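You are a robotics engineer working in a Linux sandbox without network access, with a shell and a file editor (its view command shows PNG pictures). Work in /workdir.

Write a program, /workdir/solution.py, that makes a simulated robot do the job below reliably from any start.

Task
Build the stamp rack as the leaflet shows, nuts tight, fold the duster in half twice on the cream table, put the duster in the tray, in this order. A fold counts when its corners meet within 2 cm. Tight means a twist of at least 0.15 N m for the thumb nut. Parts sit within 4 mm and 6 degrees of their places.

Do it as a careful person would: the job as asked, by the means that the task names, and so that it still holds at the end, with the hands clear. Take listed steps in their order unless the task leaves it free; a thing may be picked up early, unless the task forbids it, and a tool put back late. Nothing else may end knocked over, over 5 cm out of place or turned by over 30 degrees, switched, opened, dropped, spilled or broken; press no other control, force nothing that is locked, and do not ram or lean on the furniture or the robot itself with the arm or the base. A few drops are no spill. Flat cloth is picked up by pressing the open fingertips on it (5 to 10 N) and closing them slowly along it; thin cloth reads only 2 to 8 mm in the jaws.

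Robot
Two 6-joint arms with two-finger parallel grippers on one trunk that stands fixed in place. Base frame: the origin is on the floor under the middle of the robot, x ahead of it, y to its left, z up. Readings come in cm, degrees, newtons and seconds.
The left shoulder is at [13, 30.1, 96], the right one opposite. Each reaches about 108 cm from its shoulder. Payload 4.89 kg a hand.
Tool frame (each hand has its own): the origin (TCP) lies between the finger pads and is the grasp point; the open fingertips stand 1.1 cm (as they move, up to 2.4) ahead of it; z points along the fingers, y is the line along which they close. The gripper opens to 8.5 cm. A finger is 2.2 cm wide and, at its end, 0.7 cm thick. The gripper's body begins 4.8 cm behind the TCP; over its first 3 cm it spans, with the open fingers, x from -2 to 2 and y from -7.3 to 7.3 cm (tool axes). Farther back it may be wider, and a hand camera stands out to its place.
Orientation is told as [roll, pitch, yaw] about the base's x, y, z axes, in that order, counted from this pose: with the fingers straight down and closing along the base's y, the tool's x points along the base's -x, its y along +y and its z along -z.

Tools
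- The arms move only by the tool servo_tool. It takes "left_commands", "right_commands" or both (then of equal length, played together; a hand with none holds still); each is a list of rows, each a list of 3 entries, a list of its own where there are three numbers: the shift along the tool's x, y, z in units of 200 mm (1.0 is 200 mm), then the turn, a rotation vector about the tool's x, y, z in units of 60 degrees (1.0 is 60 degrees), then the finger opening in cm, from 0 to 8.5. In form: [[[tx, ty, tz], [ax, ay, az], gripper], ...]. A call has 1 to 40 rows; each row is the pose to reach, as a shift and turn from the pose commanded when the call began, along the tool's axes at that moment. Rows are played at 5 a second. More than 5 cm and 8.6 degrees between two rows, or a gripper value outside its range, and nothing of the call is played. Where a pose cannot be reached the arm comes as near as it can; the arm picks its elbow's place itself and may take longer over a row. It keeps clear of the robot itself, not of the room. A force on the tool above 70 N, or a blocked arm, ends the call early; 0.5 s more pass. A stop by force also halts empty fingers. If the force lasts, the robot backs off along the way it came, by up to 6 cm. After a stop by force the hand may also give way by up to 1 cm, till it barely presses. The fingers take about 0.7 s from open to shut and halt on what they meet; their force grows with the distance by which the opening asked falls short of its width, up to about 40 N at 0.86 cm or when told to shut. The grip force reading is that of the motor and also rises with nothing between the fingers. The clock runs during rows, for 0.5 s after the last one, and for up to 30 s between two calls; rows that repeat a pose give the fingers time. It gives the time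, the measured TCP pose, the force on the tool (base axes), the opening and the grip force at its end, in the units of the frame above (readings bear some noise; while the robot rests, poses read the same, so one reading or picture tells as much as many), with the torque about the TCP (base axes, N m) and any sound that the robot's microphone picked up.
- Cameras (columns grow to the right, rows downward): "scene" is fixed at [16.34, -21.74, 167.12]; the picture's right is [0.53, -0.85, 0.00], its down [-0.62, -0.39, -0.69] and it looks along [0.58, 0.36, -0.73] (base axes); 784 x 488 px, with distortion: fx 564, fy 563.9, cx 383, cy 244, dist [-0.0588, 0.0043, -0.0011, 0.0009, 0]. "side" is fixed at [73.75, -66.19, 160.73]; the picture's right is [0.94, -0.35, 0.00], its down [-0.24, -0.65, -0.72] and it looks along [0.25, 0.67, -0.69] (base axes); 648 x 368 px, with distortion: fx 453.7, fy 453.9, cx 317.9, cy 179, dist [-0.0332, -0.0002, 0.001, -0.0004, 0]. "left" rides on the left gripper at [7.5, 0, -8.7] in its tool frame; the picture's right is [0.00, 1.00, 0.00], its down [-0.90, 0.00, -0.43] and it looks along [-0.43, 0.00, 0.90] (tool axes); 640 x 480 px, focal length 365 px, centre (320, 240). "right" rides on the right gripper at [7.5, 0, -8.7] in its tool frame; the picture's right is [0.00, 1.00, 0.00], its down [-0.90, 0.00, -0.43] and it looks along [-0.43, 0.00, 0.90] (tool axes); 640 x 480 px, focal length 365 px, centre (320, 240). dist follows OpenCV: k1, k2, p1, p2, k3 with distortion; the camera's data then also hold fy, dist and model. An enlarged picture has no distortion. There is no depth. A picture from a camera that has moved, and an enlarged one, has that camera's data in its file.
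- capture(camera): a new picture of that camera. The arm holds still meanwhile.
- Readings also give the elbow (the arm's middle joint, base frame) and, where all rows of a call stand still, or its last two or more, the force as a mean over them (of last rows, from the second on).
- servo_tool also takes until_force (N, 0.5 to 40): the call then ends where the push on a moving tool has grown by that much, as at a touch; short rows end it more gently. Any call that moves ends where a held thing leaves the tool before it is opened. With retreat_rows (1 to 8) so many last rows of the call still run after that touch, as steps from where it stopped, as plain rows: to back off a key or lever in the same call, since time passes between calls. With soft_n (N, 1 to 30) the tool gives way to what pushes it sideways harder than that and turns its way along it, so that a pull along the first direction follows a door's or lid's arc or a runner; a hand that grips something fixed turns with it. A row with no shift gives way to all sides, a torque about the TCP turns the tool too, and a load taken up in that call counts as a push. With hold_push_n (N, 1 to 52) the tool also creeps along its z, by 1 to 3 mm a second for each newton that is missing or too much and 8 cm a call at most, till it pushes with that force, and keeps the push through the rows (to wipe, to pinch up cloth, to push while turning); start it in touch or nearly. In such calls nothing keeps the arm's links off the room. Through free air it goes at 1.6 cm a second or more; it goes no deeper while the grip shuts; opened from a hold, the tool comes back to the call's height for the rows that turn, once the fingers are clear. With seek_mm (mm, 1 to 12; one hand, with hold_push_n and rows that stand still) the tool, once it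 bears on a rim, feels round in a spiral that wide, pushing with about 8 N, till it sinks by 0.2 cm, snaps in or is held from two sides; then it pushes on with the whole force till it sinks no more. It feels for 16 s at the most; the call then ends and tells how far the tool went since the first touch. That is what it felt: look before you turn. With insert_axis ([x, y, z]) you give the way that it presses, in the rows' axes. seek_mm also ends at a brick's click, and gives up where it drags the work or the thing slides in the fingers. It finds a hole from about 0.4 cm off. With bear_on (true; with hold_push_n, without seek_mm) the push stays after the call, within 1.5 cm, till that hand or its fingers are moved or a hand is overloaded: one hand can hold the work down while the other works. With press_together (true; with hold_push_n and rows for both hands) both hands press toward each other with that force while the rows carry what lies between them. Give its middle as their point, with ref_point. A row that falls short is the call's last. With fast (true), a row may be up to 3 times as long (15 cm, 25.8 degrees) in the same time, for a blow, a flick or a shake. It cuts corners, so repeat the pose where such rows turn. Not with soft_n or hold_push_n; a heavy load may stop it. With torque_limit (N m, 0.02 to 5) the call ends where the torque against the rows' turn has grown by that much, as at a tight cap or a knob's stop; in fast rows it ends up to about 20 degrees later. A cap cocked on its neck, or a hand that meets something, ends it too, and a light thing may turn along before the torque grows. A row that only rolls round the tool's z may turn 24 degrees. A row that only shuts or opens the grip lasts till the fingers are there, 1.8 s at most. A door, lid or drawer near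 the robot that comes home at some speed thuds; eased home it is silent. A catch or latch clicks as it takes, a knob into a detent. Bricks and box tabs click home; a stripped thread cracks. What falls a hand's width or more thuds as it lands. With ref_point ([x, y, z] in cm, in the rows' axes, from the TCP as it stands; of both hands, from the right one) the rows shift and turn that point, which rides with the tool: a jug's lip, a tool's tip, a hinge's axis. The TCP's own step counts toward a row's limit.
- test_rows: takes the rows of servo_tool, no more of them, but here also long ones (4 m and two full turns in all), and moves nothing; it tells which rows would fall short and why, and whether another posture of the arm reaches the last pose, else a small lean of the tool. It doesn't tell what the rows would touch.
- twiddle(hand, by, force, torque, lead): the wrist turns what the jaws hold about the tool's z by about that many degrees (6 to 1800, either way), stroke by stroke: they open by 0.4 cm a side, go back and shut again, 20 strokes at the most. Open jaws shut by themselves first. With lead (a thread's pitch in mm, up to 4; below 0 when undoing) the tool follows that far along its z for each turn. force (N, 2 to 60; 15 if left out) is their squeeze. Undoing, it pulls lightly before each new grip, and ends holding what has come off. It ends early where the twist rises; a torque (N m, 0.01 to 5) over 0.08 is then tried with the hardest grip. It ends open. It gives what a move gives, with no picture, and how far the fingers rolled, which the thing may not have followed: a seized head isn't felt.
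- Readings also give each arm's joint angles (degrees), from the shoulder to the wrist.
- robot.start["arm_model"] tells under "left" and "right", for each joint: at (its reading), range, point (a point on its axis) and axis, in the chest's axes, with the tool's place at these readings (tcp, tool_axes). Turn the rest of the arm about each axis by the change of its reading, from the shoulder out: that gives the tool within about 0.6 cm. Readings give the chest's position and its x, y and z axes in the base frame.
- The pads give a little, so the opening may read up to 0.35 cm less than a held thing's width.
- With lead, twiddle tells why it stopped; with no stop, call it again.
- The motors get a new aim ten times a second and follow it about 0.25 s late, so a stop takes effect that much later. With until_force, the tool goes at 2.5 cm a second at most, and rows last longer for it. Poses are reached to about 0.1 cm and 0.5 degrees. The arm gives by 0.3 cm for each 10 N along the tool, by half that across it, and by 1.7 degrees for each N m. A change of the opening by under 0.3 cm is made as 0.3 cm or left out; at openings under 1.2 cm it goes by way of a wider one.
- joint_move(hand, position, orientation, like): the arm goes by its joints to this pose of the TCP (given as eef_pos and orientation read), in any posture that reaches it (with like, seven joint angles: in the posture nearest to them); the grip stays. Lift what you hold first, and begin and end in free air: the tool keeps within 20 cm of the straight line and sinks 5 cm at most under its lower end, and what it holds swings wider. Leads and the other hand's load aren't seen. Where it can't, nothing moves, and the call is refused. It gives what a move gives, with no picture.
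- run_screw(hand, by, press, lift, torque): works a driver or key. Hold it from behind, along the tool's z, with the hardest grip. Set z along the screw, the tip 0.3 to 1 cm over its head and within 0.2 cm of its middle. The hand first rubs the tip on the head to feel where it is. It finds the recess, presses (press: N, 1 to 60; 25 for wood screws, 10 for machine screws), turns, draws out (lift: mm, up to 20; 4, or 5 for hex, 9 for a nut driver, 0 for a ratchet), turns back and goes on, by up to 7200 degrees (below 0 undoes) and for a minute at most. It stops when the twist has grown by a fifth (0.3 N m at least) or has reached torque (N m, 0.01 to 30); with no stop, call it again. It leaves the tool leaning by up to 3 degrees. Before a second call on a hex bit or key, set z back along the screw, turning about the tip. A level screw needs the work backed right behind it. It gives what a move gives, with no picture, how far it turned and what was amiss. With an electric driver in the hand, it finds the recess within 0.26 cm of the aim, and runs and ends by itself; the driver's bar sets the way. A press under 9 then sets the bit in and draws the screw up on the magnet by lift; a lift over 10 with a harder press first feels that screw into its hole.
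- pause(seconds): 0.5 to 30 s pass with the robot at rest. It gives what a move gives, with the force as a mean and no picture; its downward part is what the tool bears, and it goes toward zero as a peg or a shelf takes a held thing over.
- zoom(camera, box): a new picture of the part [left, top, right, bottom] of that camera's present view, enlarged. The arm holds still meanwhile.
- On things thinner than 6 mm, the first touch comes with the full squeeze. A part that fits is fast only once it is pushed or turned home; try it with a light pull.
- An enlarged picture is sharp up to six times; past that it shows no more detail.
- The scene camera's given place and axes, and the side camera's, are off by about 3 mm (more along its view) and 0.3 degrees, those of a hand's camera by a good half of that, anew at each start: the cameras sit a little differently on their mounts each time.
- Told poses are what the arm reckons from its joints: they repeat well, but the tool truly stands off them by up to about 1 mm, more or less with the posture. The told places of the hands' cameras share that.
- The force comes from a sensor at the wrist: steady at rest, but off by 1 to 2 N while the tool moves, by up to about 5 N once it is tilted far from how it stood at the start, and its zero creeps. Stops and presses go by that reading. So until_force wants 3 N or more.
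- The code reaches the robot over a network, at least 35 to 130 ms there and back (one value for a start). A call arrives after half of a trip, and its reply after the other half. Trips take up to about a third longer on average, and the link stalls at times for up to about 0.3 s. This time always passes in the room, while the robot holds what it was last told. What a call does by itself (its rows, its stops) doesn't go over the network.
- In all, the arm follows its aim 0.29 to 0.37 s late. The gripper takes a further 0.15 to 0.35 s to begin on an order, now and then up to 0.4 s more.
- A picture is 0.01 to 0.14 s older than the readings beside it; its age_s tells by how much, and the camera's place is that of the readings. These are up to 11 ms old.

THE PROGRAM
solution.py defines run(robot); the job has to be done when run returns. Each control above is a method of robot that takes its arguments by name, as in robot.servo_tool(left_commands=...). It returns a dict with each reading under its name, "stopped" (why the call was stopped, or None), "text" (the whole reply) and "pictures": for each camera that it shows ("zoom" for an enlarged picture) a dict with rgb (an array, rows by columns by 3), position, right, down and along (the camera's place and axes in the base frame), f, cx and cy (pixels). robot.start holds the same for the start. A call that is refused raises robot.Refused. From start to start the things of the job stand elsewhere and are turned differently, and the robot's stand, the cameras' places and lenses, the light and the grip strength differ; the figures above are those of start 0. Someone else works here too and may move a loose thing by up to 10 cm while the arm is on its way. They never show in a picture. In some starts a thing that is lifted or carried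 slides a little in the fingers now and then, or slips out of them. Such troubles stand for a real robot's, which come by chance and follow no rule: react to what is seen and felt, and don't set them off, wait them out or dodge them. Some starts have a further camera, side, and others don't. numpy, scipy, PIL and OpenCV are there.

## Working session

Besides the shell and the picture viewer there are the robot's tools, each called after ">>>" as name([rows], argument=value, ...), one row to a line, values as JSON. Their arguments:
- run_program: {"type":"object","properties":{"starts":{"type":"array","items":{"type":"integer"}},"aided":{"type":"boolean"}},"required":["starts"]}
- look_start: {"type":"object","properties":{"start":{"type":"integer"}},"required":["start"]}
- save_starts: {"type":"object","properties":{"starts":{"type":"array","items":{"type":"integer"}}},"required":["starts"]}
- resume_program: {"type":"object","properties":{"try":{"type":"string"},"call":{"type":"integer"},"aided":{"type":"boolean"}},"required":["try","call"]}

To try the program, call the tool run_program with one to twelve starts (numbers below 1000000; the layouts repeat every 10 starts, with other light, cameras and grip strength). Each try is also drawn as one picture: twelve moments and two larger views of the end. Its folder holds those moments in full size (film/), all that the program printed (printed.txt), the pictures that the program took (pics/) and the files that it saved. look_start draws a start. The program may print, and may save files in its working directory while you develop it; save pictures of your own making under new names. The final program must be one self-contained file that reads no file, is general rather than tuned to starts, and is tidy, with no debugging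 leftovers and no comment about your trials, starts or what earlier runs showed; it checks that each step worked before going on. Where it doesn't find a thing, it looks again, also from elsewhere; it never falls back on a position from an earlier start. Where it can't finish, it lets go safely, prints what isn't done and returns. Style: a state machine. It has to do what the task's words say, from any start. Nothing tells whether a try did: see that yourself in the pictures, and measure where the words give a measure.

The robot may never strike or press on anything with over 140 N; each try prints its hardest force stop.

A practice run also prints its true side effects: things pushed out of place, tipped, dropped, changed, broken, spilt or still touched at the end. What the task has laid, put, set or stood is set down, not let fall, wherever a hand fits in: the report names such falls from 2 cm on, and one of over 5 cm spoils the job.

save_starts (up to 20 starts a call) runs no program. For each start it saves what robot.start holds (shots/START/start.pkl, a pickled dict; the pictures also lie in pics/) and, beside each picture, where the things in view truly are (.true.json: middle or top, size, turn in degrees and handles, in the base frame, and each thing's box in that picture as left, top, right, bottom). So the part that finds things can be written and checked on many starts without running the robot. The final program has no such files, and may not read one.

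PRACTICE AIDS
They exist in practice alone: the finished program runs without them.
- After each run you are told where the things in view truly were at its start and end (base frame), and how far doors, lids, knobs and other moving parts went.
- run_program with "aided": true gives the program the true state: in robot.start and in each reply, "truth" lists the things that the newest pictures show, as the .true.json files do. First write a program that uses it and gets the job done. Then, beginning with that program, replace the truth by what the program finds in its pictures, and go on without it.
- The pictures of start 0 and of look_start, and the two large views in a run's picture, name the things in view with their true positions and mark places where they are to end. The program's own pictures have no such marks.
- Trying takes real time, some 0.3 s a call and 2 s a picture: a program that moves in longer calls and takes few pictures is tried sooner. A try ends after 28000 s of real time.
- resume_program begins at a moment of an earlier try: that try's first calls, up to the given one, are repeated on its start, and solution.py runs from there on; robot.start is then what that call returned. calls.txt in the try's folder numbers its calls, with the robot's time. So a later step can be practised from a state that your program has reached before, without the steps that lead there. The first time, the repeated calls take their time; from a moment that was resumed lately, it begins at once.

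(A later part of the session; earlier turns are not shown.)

View /workdir/tmp/a.png

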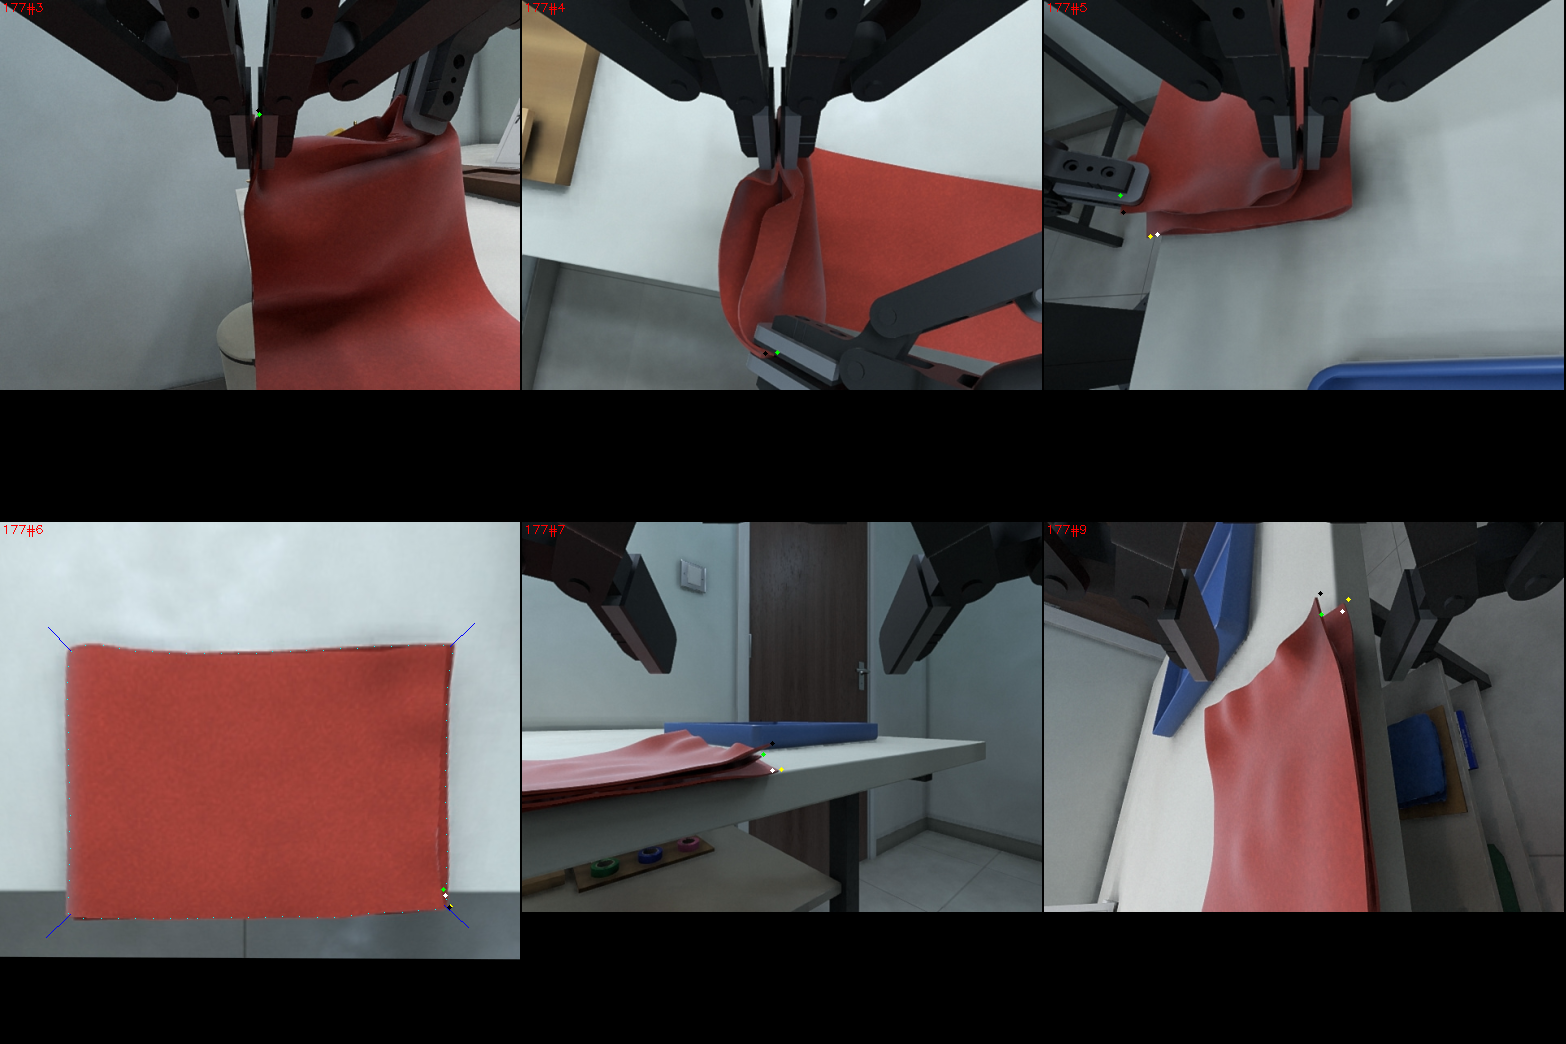

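```bash
cd /workdir && ls && wc -l src/* && cat src/85_fold*
```

```text
build.py
core.py
cs.py
dev.py
dev_a.py
dev_c.py
dev_e1.py
dev_e2.py
dev_e3.py
dev_e4.py
dev_e5.py
dev_f.py
dev_f1.py
dev_f2.py
dev_f3.py
dev_g.py
dev_h.py
dev_log.py
dev_t.py
ed.py
exp1.py
last.sh
lib0.py
mont.py
pick.py
pics
runs
seq.py
sh.py
shots
show_truth.py
solution.py
src
start0
tmp
v.sh
vis.py
    25 src/00_head.py
   109 src/10_geom.py
   196 src/15_shapes.py
   283 src/20_arm.py
   259 src/30_vision.py
   215 src/40_bench.py
   296 src/50_plan.py
   266 src/60_handling.py
   364 src/70_rack.py
   121 src/75_outline.py
   340 src/80_cloth.py
   289 src/85_fold.py
   195 src/90_job.py
  2958 total
# ---------------------------------------------------------------- the duster

# How far the folded duster's corners stick out over the table's edge, at its left and at its right end: enough for a
# finger to get under them, too little for them to droop.
OVERHANG = 1.7, 1.3
# The stages of the second fold: share of the way, height, the left hand's lean, angle turned, the right hand's swing.
TURN_OVER = ((0.03, 3, 0, 15, 0), (0.15, 6, 10, 55, 25), (0.33, 8, 20, 100, 90), (0.6, 7, 20, 150, 20),
             (0.85, 3, 20, 175, 0), (1, 0, 20, 180, 0))
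# How high the stack of corners may be for them to meet within 2 cm.
GAPE = 1.9


def long_edge(outline):
    """The two corners of the near long edge, if that shows clearly."""
    def flaws(pair):
        a, b = pair
        return (outline.bend(a, b)[1] + abs(norm(a.point - b.point) - LONG)
                + sum(abs(tip.angle - 90) + abs(tip.sharpness - 80) for tip in pair) / 30)

    pairs = [(a, b) for a, b in outline.corner_pairs(LONG - 2, LONG + 1.5)
             if outline.bend(a, b)[1] < 4.5 and outline.across(a, b)[0] > 0.6 and outline.area > 0.58 * LONG * SHORT]
    return min(pairs, key=flaws, default=None)


def flat_depth(outline):
    """How far from its near long edge the duster lies quite flat and in one layer."""
    edge = long_edge(outline)
    if edge is None or outline.area < 0.74 * LONG * SHORT or outline.bend(*edge)[1] > 2.0:
        return 0.0
    for reach in np.arange(0, SHORT, 0.5):
        if max(abs(outline.depth(tip.point + reach * outline.across(*edge))) for tip in edge) > 1.5 + reach / 25:
            return reach
    return SHORT


def crease_ends(outline, front):
    """The middles of the open duster's left and right edge.

    They are measured from both long edges, or from the one that neither is turned over nor hangs off the table.
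    """
    a, b = long_edge(outline)
    along, across, length = unit(b.point - a.point), outline.across(a, b), norm(b.point - a.point)
    runs, depths = ((outline.points - a.point) @ np.c_[along, across]).T
    columns, middles = np.arange(4, length - 3.9), []
    for column in columns:
        near, *_, far = sorted(depths[np.abs(runs - column) < 0.15])
        hangs = far - near > SHORT - 2.4 and (a.point + column * along + near * across)[0] < front - 0.5
        share = 0.5 if far - near > SHORT - 0.5 else float(hangs)
        middles.append(near + SHORT / 2 + share * (far - near - SHORT))
    crease = np.polynomial.Polynomial.fit(columns, middles, 2)
    return [a.point + run * along + crease(np.clip(run, 2, length - 2)) * across for run in (0, length)]


def check_size(outline, length, slacks, fill):
    """It is a setback unless the outline fills the folded duster's rectangle and no layer sticks out of it far."""
    excess = outline.length - length, outline.width - SHORT / 2
    if np.any(np.greater(excess, slacks)) or outline.area < fill * length * SHORT / 2:
        raise Setback(f"the folded duster is out of shape ({outline.length:.1f} by {outline.width:.1f} cm)")


class Folder(ClothHandler):
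    """Spreads the duster out, folds it twice and lays it in the tray."""

    def __init__(self, rig, bench):
        super().__init__(rig, bench)
        self.tried = []
        self.doubled = False

    def survey(self, attempt=0):
        """The whole outline of the duster on the table; the hand looks from several places if it has to."""
        lookouts = [(18, 0), (26, 0), (8, 0), (18, -20), (18, 20)]
        for x, y in lookouts[attempt % 2:]:
            with suppress(Setback):
                outline = self.outline(self.look_down(self.left, x, np.mean(self.lane) + y, 46))
                if outline.free.mean() > 0.98:
                    return outline
        raise Setback("the duster is not in sight")

    def easiest_pinch(self, outline):
        """The hand and its pinch at the tip that is handiest and most like a corner.

        A duster that is still folded is best scooped up by its top layer. Pinches that failed before come last.
        """
        options = []
        for tip, arm in itertools.product(outline.tips, self.arms):
            awkward = (arm is self.right) != (tip.point[1] < self.lane[0])
            cost = abs(tip.angle - 100) + abs(tip.sharpness - 73) + 5 * tip.point[0] * self.doubled + 120 * awkward
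            for rank, pinch in enumerate([corner_pinch(tip)] * self.doubled + [tip_pinch(tip), tip_pinch(tip, 7)]):
                option = self.pinch_pose(arm, pinch)
                if option and outline.depth(pinch.point) > 0:
                    failures = sum(norm(pinch.point - point) < 2 for point in self.tried)
                    options.append((cost + option[0] / 5 + 180 * rank + 100 * failures, arm, pinch))
        if not options:
            raise Setback("neither hand can get at the duster")
        return min(options, key=lambda option: option[0])[1:]

    def pick_up(self, arm, pinch):
        """Lift the duster off the table by a tip."""
        self.tried.append(pinch.point)
        self.pinch(self.hover({arm: pinch}, 4.0))
        self.tried, self.doubled = [], False
        start = at_height(arm.position, TABLE + 22) - 6 * heading(arm.outward(arm.position))
        self.carry({arm: [self.reaching(arm, start, lean_and_yaw(arm.aim)[1], 5.0)]}, 4.0, 0)

    def aloft(self, height):
        """A point over the lane that both hands can get at from the side."""
        return np.array([max(self.front + 14, 77), self.lane[1] - 30, TABLE + height])

    def dangle(self, arm):
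        """Let the duster hang clear of the table from one hand."""
        self.carry({arm: [self.reaching(arm, self.aloft(57), spare=5.0)]}, 4.0)
        self.probe()  #DEV

    def hand_over(self, giver):
        """Bring the lower hand up beside the upper one and let the duster swing over to it."""
        taker, point = self.other(giver), self.aloft(48)
        beside = point + max(self.span, 20) * (0.78 * self.side(giver) * Y + 0.35 * Z)
        raised = taker.drawn_in(shifted(taker.aim, point - taker.tip))
        self.carry({giver: [self.reaching(giver, beside)], taker: [raised]}, 4.0, 0)
        self.let_go(giver)

    def holds_diagonal(self):
        """Draw the duster taut if the hands may be holding opposite corners. Returns whether they are."""
        return self.span > LONG - 4 and self.stretch(29, 42) > LONG + 4

    def lay_by_diagonal(self):
        """Lay the duster down doubled between two opposite corners, with its other two corners as peaks."""
        self.draw_on(self.span + 0.3, 23)
        self.let_go(self.right)

    def upper_peak(self):
        """The free corner of the doubled duster's upper layer, and whether a long edge joins it to the left hand."""
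        view = self.look_down(self.right, 12, np.mean(self.lane) - 14, 46)
        with suppress(Setback):
            self.update_tray(view, self.tray.pose, 0.4)
        outline = self.outline(view)
        pairs = [(a, b) for a, b in outline.corner_pairs(7, 25, 145) if max(a.point[0], b.point[0]) < self.front + 14]
        if not pairs:
            peak = min(outline.tips, key=lambda tip: tip.point[0], default=None)
            if peak is None or not self.front < peak.point[0] < outline.points[:, 0].min() + 1 or peak.angle > 122:
                raise Setback("the doubled duster shows no free corner")
            return peak, abs(norm(peak.point - self.left.tip) - LONG) < 6
        peaks = min(pairs, key=lambda pair: sum(tip.point[0] for tip in pair))
        notch = outline.bend(*peaks)[0]
        view = self.rig.look_at(self.right, [notch + 3 * X], 8.0)
        left, right = (hem_strength(view, notch, notch - tip.point) for tip in peaks)
        self.note("hems", 1000 * left, 1000 * right); self.draw(view, None)  #DEV
        return peaks[int(right > left)], right > left

    def edge_pinches(self, outline):
        """Pinches at both corners of the near long edge, if that shows."""
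        return dict(zip(self.arms, map(corner_pinch, long_edge(outline) or ())))

    def lay_open(self, pinches):
        """Take hold of a long edge by its corners, hang the duster by it and lay it down."""
        self.pinch(self.hover(pinches, 3.0))
        self.draw_on(self.stretch(33, 35), 23, 2.0)
        self.let_go()

    def smooth_corners(self, outline):
        """Wipe the two corners that were pinched outward and press them flat, unless they are turned over."""
        a, b = long_edge(outline)
        across, presses = outline.across(a, b), {}
        for arm, tip, other in ((self.left, a, b), (self.right, b, a)):
            corner, along = tip.point + SHORT * across, unit(other.point - tip.point)
            for inward in unit([along - across, 2.5 * along - across, along]):
                offset = 0.85 * (along - across) + GATHER / 2 * inward
                option = self.pinch_pose(arm, Pinch(corner, offset, inward, ACROSS))
                if option and outline.depth(corner) > -3:
                    presses.setdefault(arm, (option[1], inward))
        if not presses:
            return

        def way(*stages):
            return {arm: [shifted(frame, back * inward + height * Z) for back, height in stages]
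                    for arm, (frame, inward) in presses.items()}

        self.travel({arm: frames[0] for arm, frames in way((4, 5)).items()}, GATHER)
        self.carry(way((4, 0.5), (0, 0.35)), 1.0)
        self.rig.play({arm: [(arm.aim, GATHER)] * 12 for arm in presses}, hold_push_n=8)
        self.note("pressed", *[f"{arm.side} {arm.force} {arm.position}" for arm in presses])  #DEV
        self.carry(way((0, 5)))

    def crease_pinches(self, outline):
        """Pinches at the middles of the open duster's short edges."""
        ends, pinches = crease_ends(outline, self.front), {}
        for arm, tip, end, spins in zip(self.arms, long_edge(outline), ends, ((0,), (0, 180))):
            inward = unit(np.mean(ends, 0) - end)
            pinches[arm] = Pinch(tip.point, end - tip.point + (1.8 - outline.depth(end)) * inward, inward, spins)
        return pinches

    def fold_lengthwise(self, outline):
        """Lift the open duster by the middles of its short edges, so that it hangs doubled, and lay it down so.

        The left hand keeps hold of its end of the crease.
        """
        pinches = self.crease_pinches(outline)
        self.hover(pinches, 2.5)
        self.pinch(pinches)
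        self.doubled = True
        self.draw_on(self.stretch(19, 34), SHORT / 2 - 1.85 - OVERHANG[0])
        self.carry({self.right: [shifted(self.right.aim, (OVERHANG[0] - OVERHANG[1] + 0.4) * X)]})
        self.let_go(self.right)

    def ends(self, outline):
        """The near right and the near left corner of the folded duster."""
        near = outline.points[outline.points[:, 0] < outline.points[:, 0].min() + 3.5]
        ends = [near[np.abs(near[:, 1] - y) < 3] for y in (near[:, 1].min(), near[:, 1].max())]
        return ends[0].min(0), np.where(Y, ends[1].max(0), ends[1].min(0))

    def look_at_strip(self):
        outline = self.outline(self.look_down(self.right, 6, self.left.tip[1] - 27, 32))
        self.report("strip", outline)  #DEV
        self.note("ends", np.array(self.ends(outline))[:, 0] - self.front, np.diff(np.array(self.ends(outline))[:, 1]))  #DEV
        check_size(outline, LONG, (1.2, 0.75), 0.957)
        return self.ends(outline)

    def fold_across(self, right_end, left_end):
        """Turn the strip's left end over onto its right end, by the crease and by the two corners.

        Half-way over, the right hand swings round and bends the corners inward, which takes the curl out of them.
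        """
        left, right = self.arms
        toward = self.clamp(right, left_end[1] - 1.6, 90)
        starts = {arm: at_height(arm.tip, TABLE + 1.5) for arm in self.arms}
        shifts = {arm: right_end - left_end + (ahead, 2 * (left_end[1] - arm.tip[1]) + 0.25, 0.3)
                  for arm, ahead in ((left, -0.2), (right, 0.3))}
        yaw, stages = lean_and_yaw(left.aim)[1], []
        for share, height, lean, angle, swing in TURN_OVER:
            points = {arm: starts[arm] + share * shifts[arm] + height * Z for arm in self.arms}
            ahead = toward * (1 - angle / 90) + swing
            slack = X - heading(swing)
            stages.append({left: tips_at(points[left], yaw + angle, -lean),
                           right: tips_at(points[right] + slack, ahead + 90 - angle, 55, ahead)})
        self.carry_both(stages[:-1], 1.5, 1)
        self.check_layers(right, 2)
        self.carry_both(stages[-1:], 1.5, 2)
        self.draw(self.rig.look(left), None)  #DEV
        self.slip_off(right, 1.7, (-4, 0, 0), (-8, 0, 3), (-8, -18, 5))
        self.slip_off(left, 2.0, (3, 0, 0.3), (4, 0, 6))

    def look_at_packet(self):
        outline = self.outline(self.look_down(self.left, 8, self.left.tip[1] + 7, 18), TABLE + 0.5)
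        self.report("packet", outline)  #DEV
        check_size(outline, LONG / 2, (0.6, 1.15), 0.975)
        return self.ends(outline)

    def gape(self, corner):
        """How high the four corners stand over each other, as seen from nearly level with the table's top."""
        yaw, step = -40, 0.05
        view = self.look_level(self.left, at_height(corner - 16 * heading(yaw), TABLE + 3), yaw)
        heights, asides = np.arange(-1.5, 2.5, step)[:, None, None], np.arange(-1.5, 3.0, step)[:, None]
        shades = view.colour_at("red", at_height(corner, TABLE) + heights * Z + asides * heading(yaw + 90))
        self.note("gape", corner, step * (shades.max(1) > 0.5).sum()); self.draw(view, None)  #DEV
        return step * (shades.max(1) > 0.5).sum()

    def over_tray(self, back, height, lean):
        """The right hand's pose on the line along which it lays the folded duster in the tray."""
        toward = wrap(self.tray.yaw - 15, 90) + 15
        point = apply(level(self.tray.pose[:3, 3], toward), (-0.9, -6.4, height) + back * heading(55))
        return self.right.drawn_in(tips_at(point, toward - 90, lean, toward))

    def put_in_tray(self, right_end):
        """Take the folded duster by its four corners, so that they stay together, and lay it in the tray."""
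        arm = self.right
        self.find_tray()
        self.clamp(arm, right_end[1] + 1.8, -90)
        self.carry({arm: [tips_at(arm.tip + (4, 5, 10), -90, 40), tips_at(arm.tip + (8, 5, 24), -90, 25)]}, 2.0, 0)
        for _ in range(4):
            self.carry({arm: [self.over_tray(19, 25, 25)]}, 2.5, 2)
            if self.update_tray(self.rig.look(arm), self.tray.pose, 0.02) < 2.5:
                break
        self.check_layers(arm, 4)
        stages = (19, 20, 25), (13.5, 14, 30), (6, 8, 38), (0, 2.5, 42)
        self.carry({arm: [self.over_tray(*stage) for stage in stages]}, 1.5)
        self.draw(self.rig.look(arm), None)  #DEV
        self.slip_off(arm, 3.0, -8 * arm.aim[:3, 2])

    def look_in_tray(self):
        x, y = self.tray.middle[:2]
        view = self.look_down(self.right, x - self.front, y, 32)
        self.update_tray(view, self.tray.pose, 0.1)
        outline = self.outline(view, TABLE + 0.9)
        self.report("tray", outline)  #DEV
        if np.abs(apply(inverse(self.tray.pose), outline.points)[:, :2]).max() > TRAY_SIDE / 2 + 1.5:
            raise Setback("the duster hangs over the tray's rim")
        check_size(outline, LONG / 2, (0.6, 1.1), 0.945)

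    def report(self, *a): pass  #DEV
```

```bash
cd /workdir && cat src/90_job* && diff -r src tmp/src064
```

```text
# ---------------------------------------------------------------- the job

class Job:
    """The state machine. Each state is a method that returns the next state, or None at the end.

    A state that raises a Setback leads to the fallback state, until the setbacks outnumber the patience.
    """

    def __init__(self, robot):
        self.rig = Rig(robot)
        self.builder = Builder(self.rig, self.rig.left)
        self.folder = Folder(self.rig, self.builder.bench)
        self.undone = ["build the stamp rack", "fold the duster twice", "put the duster in the tray"]
        self.fallback, self.patience, self.setbacks = self.prepare, 8, 0
        self.outline = self.pinches = self.ends = None
        self.catches = self.spreads = self.inspections = 0
        self.handed_over = False

    def run(self, state):
        while state:
            self.trace(state.__name__)  #DEV
            try:
                state = state()
            except Setback as setback:
                print(f"{state.__name__}: {setback}")
                self.setbacks += 1
                if self.setbacks <= self.patience:
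                    state = self.fallback
                else:
                    state = self.give_up if self.setbacks <= self.patience + 3 else None
        print(f"Not done: {', '.join(self.undone)}." if self.undone else "The job is done.")

    def prepare(self):
        rig = self.rig
        rig.calibrate(rig.right)
        rig.move(rig.right, [hand_pose((52, -25, TABLE + 28))])
        rig.calibrate(rig.left)
        self.fallback = self.regroup
        return self.survey

    # The rack

    def regroup(self):
        self.builder.rise(4.0)
        self.builder.check_hold()
        if self.builder.load:
            self.builder.put_aside()
        return self.survey

    def survey(self):
        self.builder.survey(max(self.setbacks - 1, 0))
        return self.check_rack if self.builder.filled or self.setbacks else self.place_base

    def place_base(self):
        self.builder.prepare_site()
        return self.assemble

    def assemble(self):
        index = self.builder.open_places[0]
        self.builder.fit(index)
        self.setbacks = 0
        return self.check_rack if PLACES[index].kind == "nut" or not self.builder.open_places else self.assemble

    def check_rack(self):
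        self.builder.review(max(self.setbacks - 1, 0))
        if not self.builder.open_places:
            return self.leave_rack
        return self.assemble if self.builder.filled or self.builder.unfinished else self.place_base

    def leave_rack(self):
        del self.undone[0]
        self.builder.bench.heaps = np.zeros((0, 3))
        self.fallback, self.patience, self.setbacks = self.measure_table, 30, 0
        return self.measure_table

    # Spreading the duster: hung by any point, its lowest tip is a corner; hung by a corner, it is the opposite one.

    def measure_table(self):
        self.folder.find_front()
        self.fallback = self.set_duster_down
        return self.find_tray

    def set_duster_down(self):
        self.folder.set_down()
        return self.find_tray

    def find_tray(self):
        self.folder.find_tray()
        return self.inspect_duster

    def ready_to_fold(self):
        """The far edge may be turned over, as that falls out when the duster hangs; the more so after several lays."""
        return (flat_depth(self.outline) > max(23 - 2 * self.spreads, 17)
                and self.folder.can_make(self.folder.crease_pinches(self.outline)))

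    def inspect_duster(self):
        """Choose by how the duster lies; what has failed twice on it as it lies gives way to the next best."""
        folder = self.folder
        self.outline = folder.survey(self.setbacks)
        folder.report(f"view {flat_depth(self.outline):.0f}", self.outline)  #DEV
        self.inspections += 1
        if self.inspections <= 2 and self.ready_to_fold():
            return self.smooth if self.outline.area > 0.92 * LONG * SHORT else self.fold_once
        self.pinches = folder.edge_pinches(self.outline)
        if self.inspections <= 3 and self.spreads < 5 and folder.can_make(self.pinches):
            return self.spread
        self.pinches = dict([folder.easiest_pinch(self.outline)])
        return self.lift_duster

    def lift_duster(self):
        self.folder.pick_up(*self.pinches.popitem())
        self.catches = self.spreads = self.inspections = 0
        self.handed_over = False
        return self.catch_corner

    def catch_corner(self):
        folder = self.folder
        upper, = folder.holding
        self.catches += 1
        if self.catches > 5:
            raise Setback("the duster does not hang by a corner")
        folder.dangle(upper)
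        again = self.catches > 1 + self.handed_over
        if again and self.handed_over:
            folder.shake(upper)
        if not folder.catch(folder.other(upper), 1.2 if again else 0.3 if self.handed_over else 0.7):
            return self.catch_corner
        if self.handed_over and folder.holds_diagonal():
            return self.find_long_edge
        folder.hand_over(upper)
        self.handed_over = True
        return self.catch_corner

    def find_long_edge(self):
        folder = self.folder
        folder.doubled = max(arm.opening for arm in folder.arms) > thickness(3)
        folder.lay_by_diagonal()
        peak, joined = folder.upper_peak()
        if joined:
            self.pinches = {folder.right: corner_pinch(peak)}
            return self.spread
        folder.let_go()
        self.setbacks += 1
        self.pinches = {folder.left: tip_pinch(peak)}
        return self.lift_duster if self.setbacks <= self.patience else self.give_up

    def spread(self):
        self.spreads += 1
        self.folder.lay_open(self.pinches)
        self.inspections = 0
        return self.inspect_duster

    def smooth(self):
        self.folder.smooth_corners(self.outline)
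        self.outline = self.folder.survey()
        self.folder.report(f"smoothed {flat_depth(self.outline):.0f}", self.outline)  #DEV
        return self.fold_once if self.ready_to_fold() else self.inspect_duster

    # Folding the duster and putting it away

    def fold_once(self):
        self.folder.fold_lengthwise(self.outline)
        self.ends = self.folder.look_at_strip()
        return self.fold_twice

    def fold_twice(self):
        self.folder.fold_across(*self.ends)
        self.ends = self.folder.look_at_packet()
        if self.folder.gape(self.ends[0]) > GAPE:
            raise Setback("a corner of the folded duster stands off the others")
        return self.stow

    def stow(self):
        self.folder.put_in_tray(self.ends[0])
        self.folder.look_in_tray()
        self.undone = []
        self.fallback = self.stand_clear
        return self.stand_clear

    def stand_clear(self):
        self.folder.travel({}, WIDE)

    def give_up(self):
        """Set down whatever is in the hands."""
        if self.folder.front is None:
            self.regroup()
        else:
            self.folder.set_down()

    def trace(self, *a): pass  #DEV


def run(robot):
    job = Job(robot)
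    job.run(job.prepare)
diff -r src/70_rack.py tmp/src064/70_rack.py
25,26c25,26
< # The twist (N m) that a nut has to bear, with a margin over the 0.15 that counts as tight, and the twist to try for.
< TIGHT, AMPLE = 0.2, 0.26
---
> # The twist (N m) to try for with each fresh grip on a nut; all are above the 0.15 that counts as tight.
> TWISTS = (0.26, 0.23, 0.19)
253,254c253,254
<         arm, turned, tries = self.arm, 0.0, 4
<         while tries:
---
>         arm, turned, twists = self.arm, 0.0, list(TWISTS)
>         while twists:
266c266
<             if bears and self.tighten() > TIGHT:
---
>             if bears and self.tighten(twists.pop(0)):
268d267
<             tries -= bool(bears)
272,273c271,272
<     def tighten(self):
<         """Grip the nut afresh and turn it till the twist is ample or the fingers slip. Returns the most that it bore.
---
>     def tighten(self, twist):
>         """Grip the nut afresh and turn it bit by bit. Returns whether it comes to bear the twist.
280c279
<         idle, most = arm.torque[2], 0.0
---
>         idle = arm.torque[2]
288,292c287,289
<             twist = arm.torque[2] - idle
<             most = max(most, twist)
<             if most > AMPLE or most > max(TIGHT, twist):
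<                 break
<         return most
---
>             if arm.torque[2] - idle > twist:
>                 return True
>         return False
diff -r src/80_cloth.py tmp/src064/80_cloth.py
118,123d117
<     def look_level(self, arm, eye, yaw):
<         """A picture from a point, looking along a bearing."""
<         self.travel({arm: hand_pose(eye, yaw, 65, yaw) @ pose(-CAMERA)}, WIDE)
<         self.check_hold()
<         return self.rig.look(arm)
< 
228c222,224
<             views.append(self.look_level(arm, eye, yaw))
---
>             self.travel({arm: hand_pose(eye, yaw, 65, yaw) @ pose(-CAMERA)}, WIDE)
>             self.check_hold()
>             views.append(self.rig.look(arm))
diff -r src/85_fold.py tmp/src064/85_fold.py
6,10d5
< # The stages of the second fold: share of the way, height, the left hand's lean, angle turned, the right hand's swing.
< TURN_OVER = ((0.03, 3, 0, 15, 0), (0.15, 6, 10, 55, 25), (0.33, 8, 20, 100, 90), (0.6, 7, 20, 150, 20),
<              (0.85, 3, 20, 175, 0), (1, 0, 20, 180, 0))
< # How high the stack of corners may be for them to meet within 2 cm.
< GAPE = 1.9
219,222c214
<         """Turn the strip's left end over onto its right end, by the crease and by the two corners.
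< 
<         Half-way over, the right hand swings round and bends the corners inward, which takes the curl out of them.
<         """
---
>         """Turn the strip's left end over onto its right end, by the crease and by the two corners."""
226,227c218,219
<         shifts = {arm: right_end - left_end + (ahead, 2 * (left_end[1] - arm.tip[1]) + 0.25, 0.3)
<                   for arm, ahead in ((left, -0.2), (right, 0.3))}
---
>         shifts = {arm: right_end - left_end + (ahead, 2 * (left_end[1] - arm.tip[1]) + 0.4, 0.3)
>                   for arm, ahead in ((left, -0.35), (right, 0.15))}
229c221,222
<         for share, height, lean, angle, swing in TURN_OVER:
---
>         for share, height, lean, angle in ((0.03, 3, 0, 15), (0.15, 6, 10, 55), (0.37, 8, 20, 110),
>                                            (0.6, 7, 20, 150), (0.85, 3, 20, 175), (1, 0, 20, 180)):
231,232c224
<             ahead = toward * (1 - angle / 90) + swing
<             slack = X - heading(swing)
---
>             ahead = toward * (1 - angle / 90)
234c226
<                            right: tips_at(points[right] + slack, ahead + 90 - angle, 55, ahead)})
---
>                            right: tips_at(points[right], ahead + 90 - angle, 55, ahead)})
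247,255d238
< 
<     def gape(self, corner):
<         """How high the four corners stand over each other, as seen from nearly level with the table's top."""
<         yaw, step = -40, 0.05
<         view = self.look_level(self.left, at_height(corner - 16 * heading(yaw), TABLE + 3), yaw)
<         heights, asides = np.arange(-1.5, 2.5, step)[:, None, None], np.arange(-1.5, 3.0, step)[:, None]
<         shades = view.colour_at("red", at_height(corner, TABLE) + heights * Z + asides * heading(yaw + 90))
<         self.note("gape", corner, step * (shades.max(1) > 0.5).sum()); self.draw(view, None)  #DEV
<         return step * (shades.max(1) > 0.5).sum()
diff -r src/90_job.py tmp/src064/90_job.py
169,170d168
<         if self.folder.gape(self.ends[0]) > GAPE:
<             raise Setback("a corner of the folded duster stands off the others")
```

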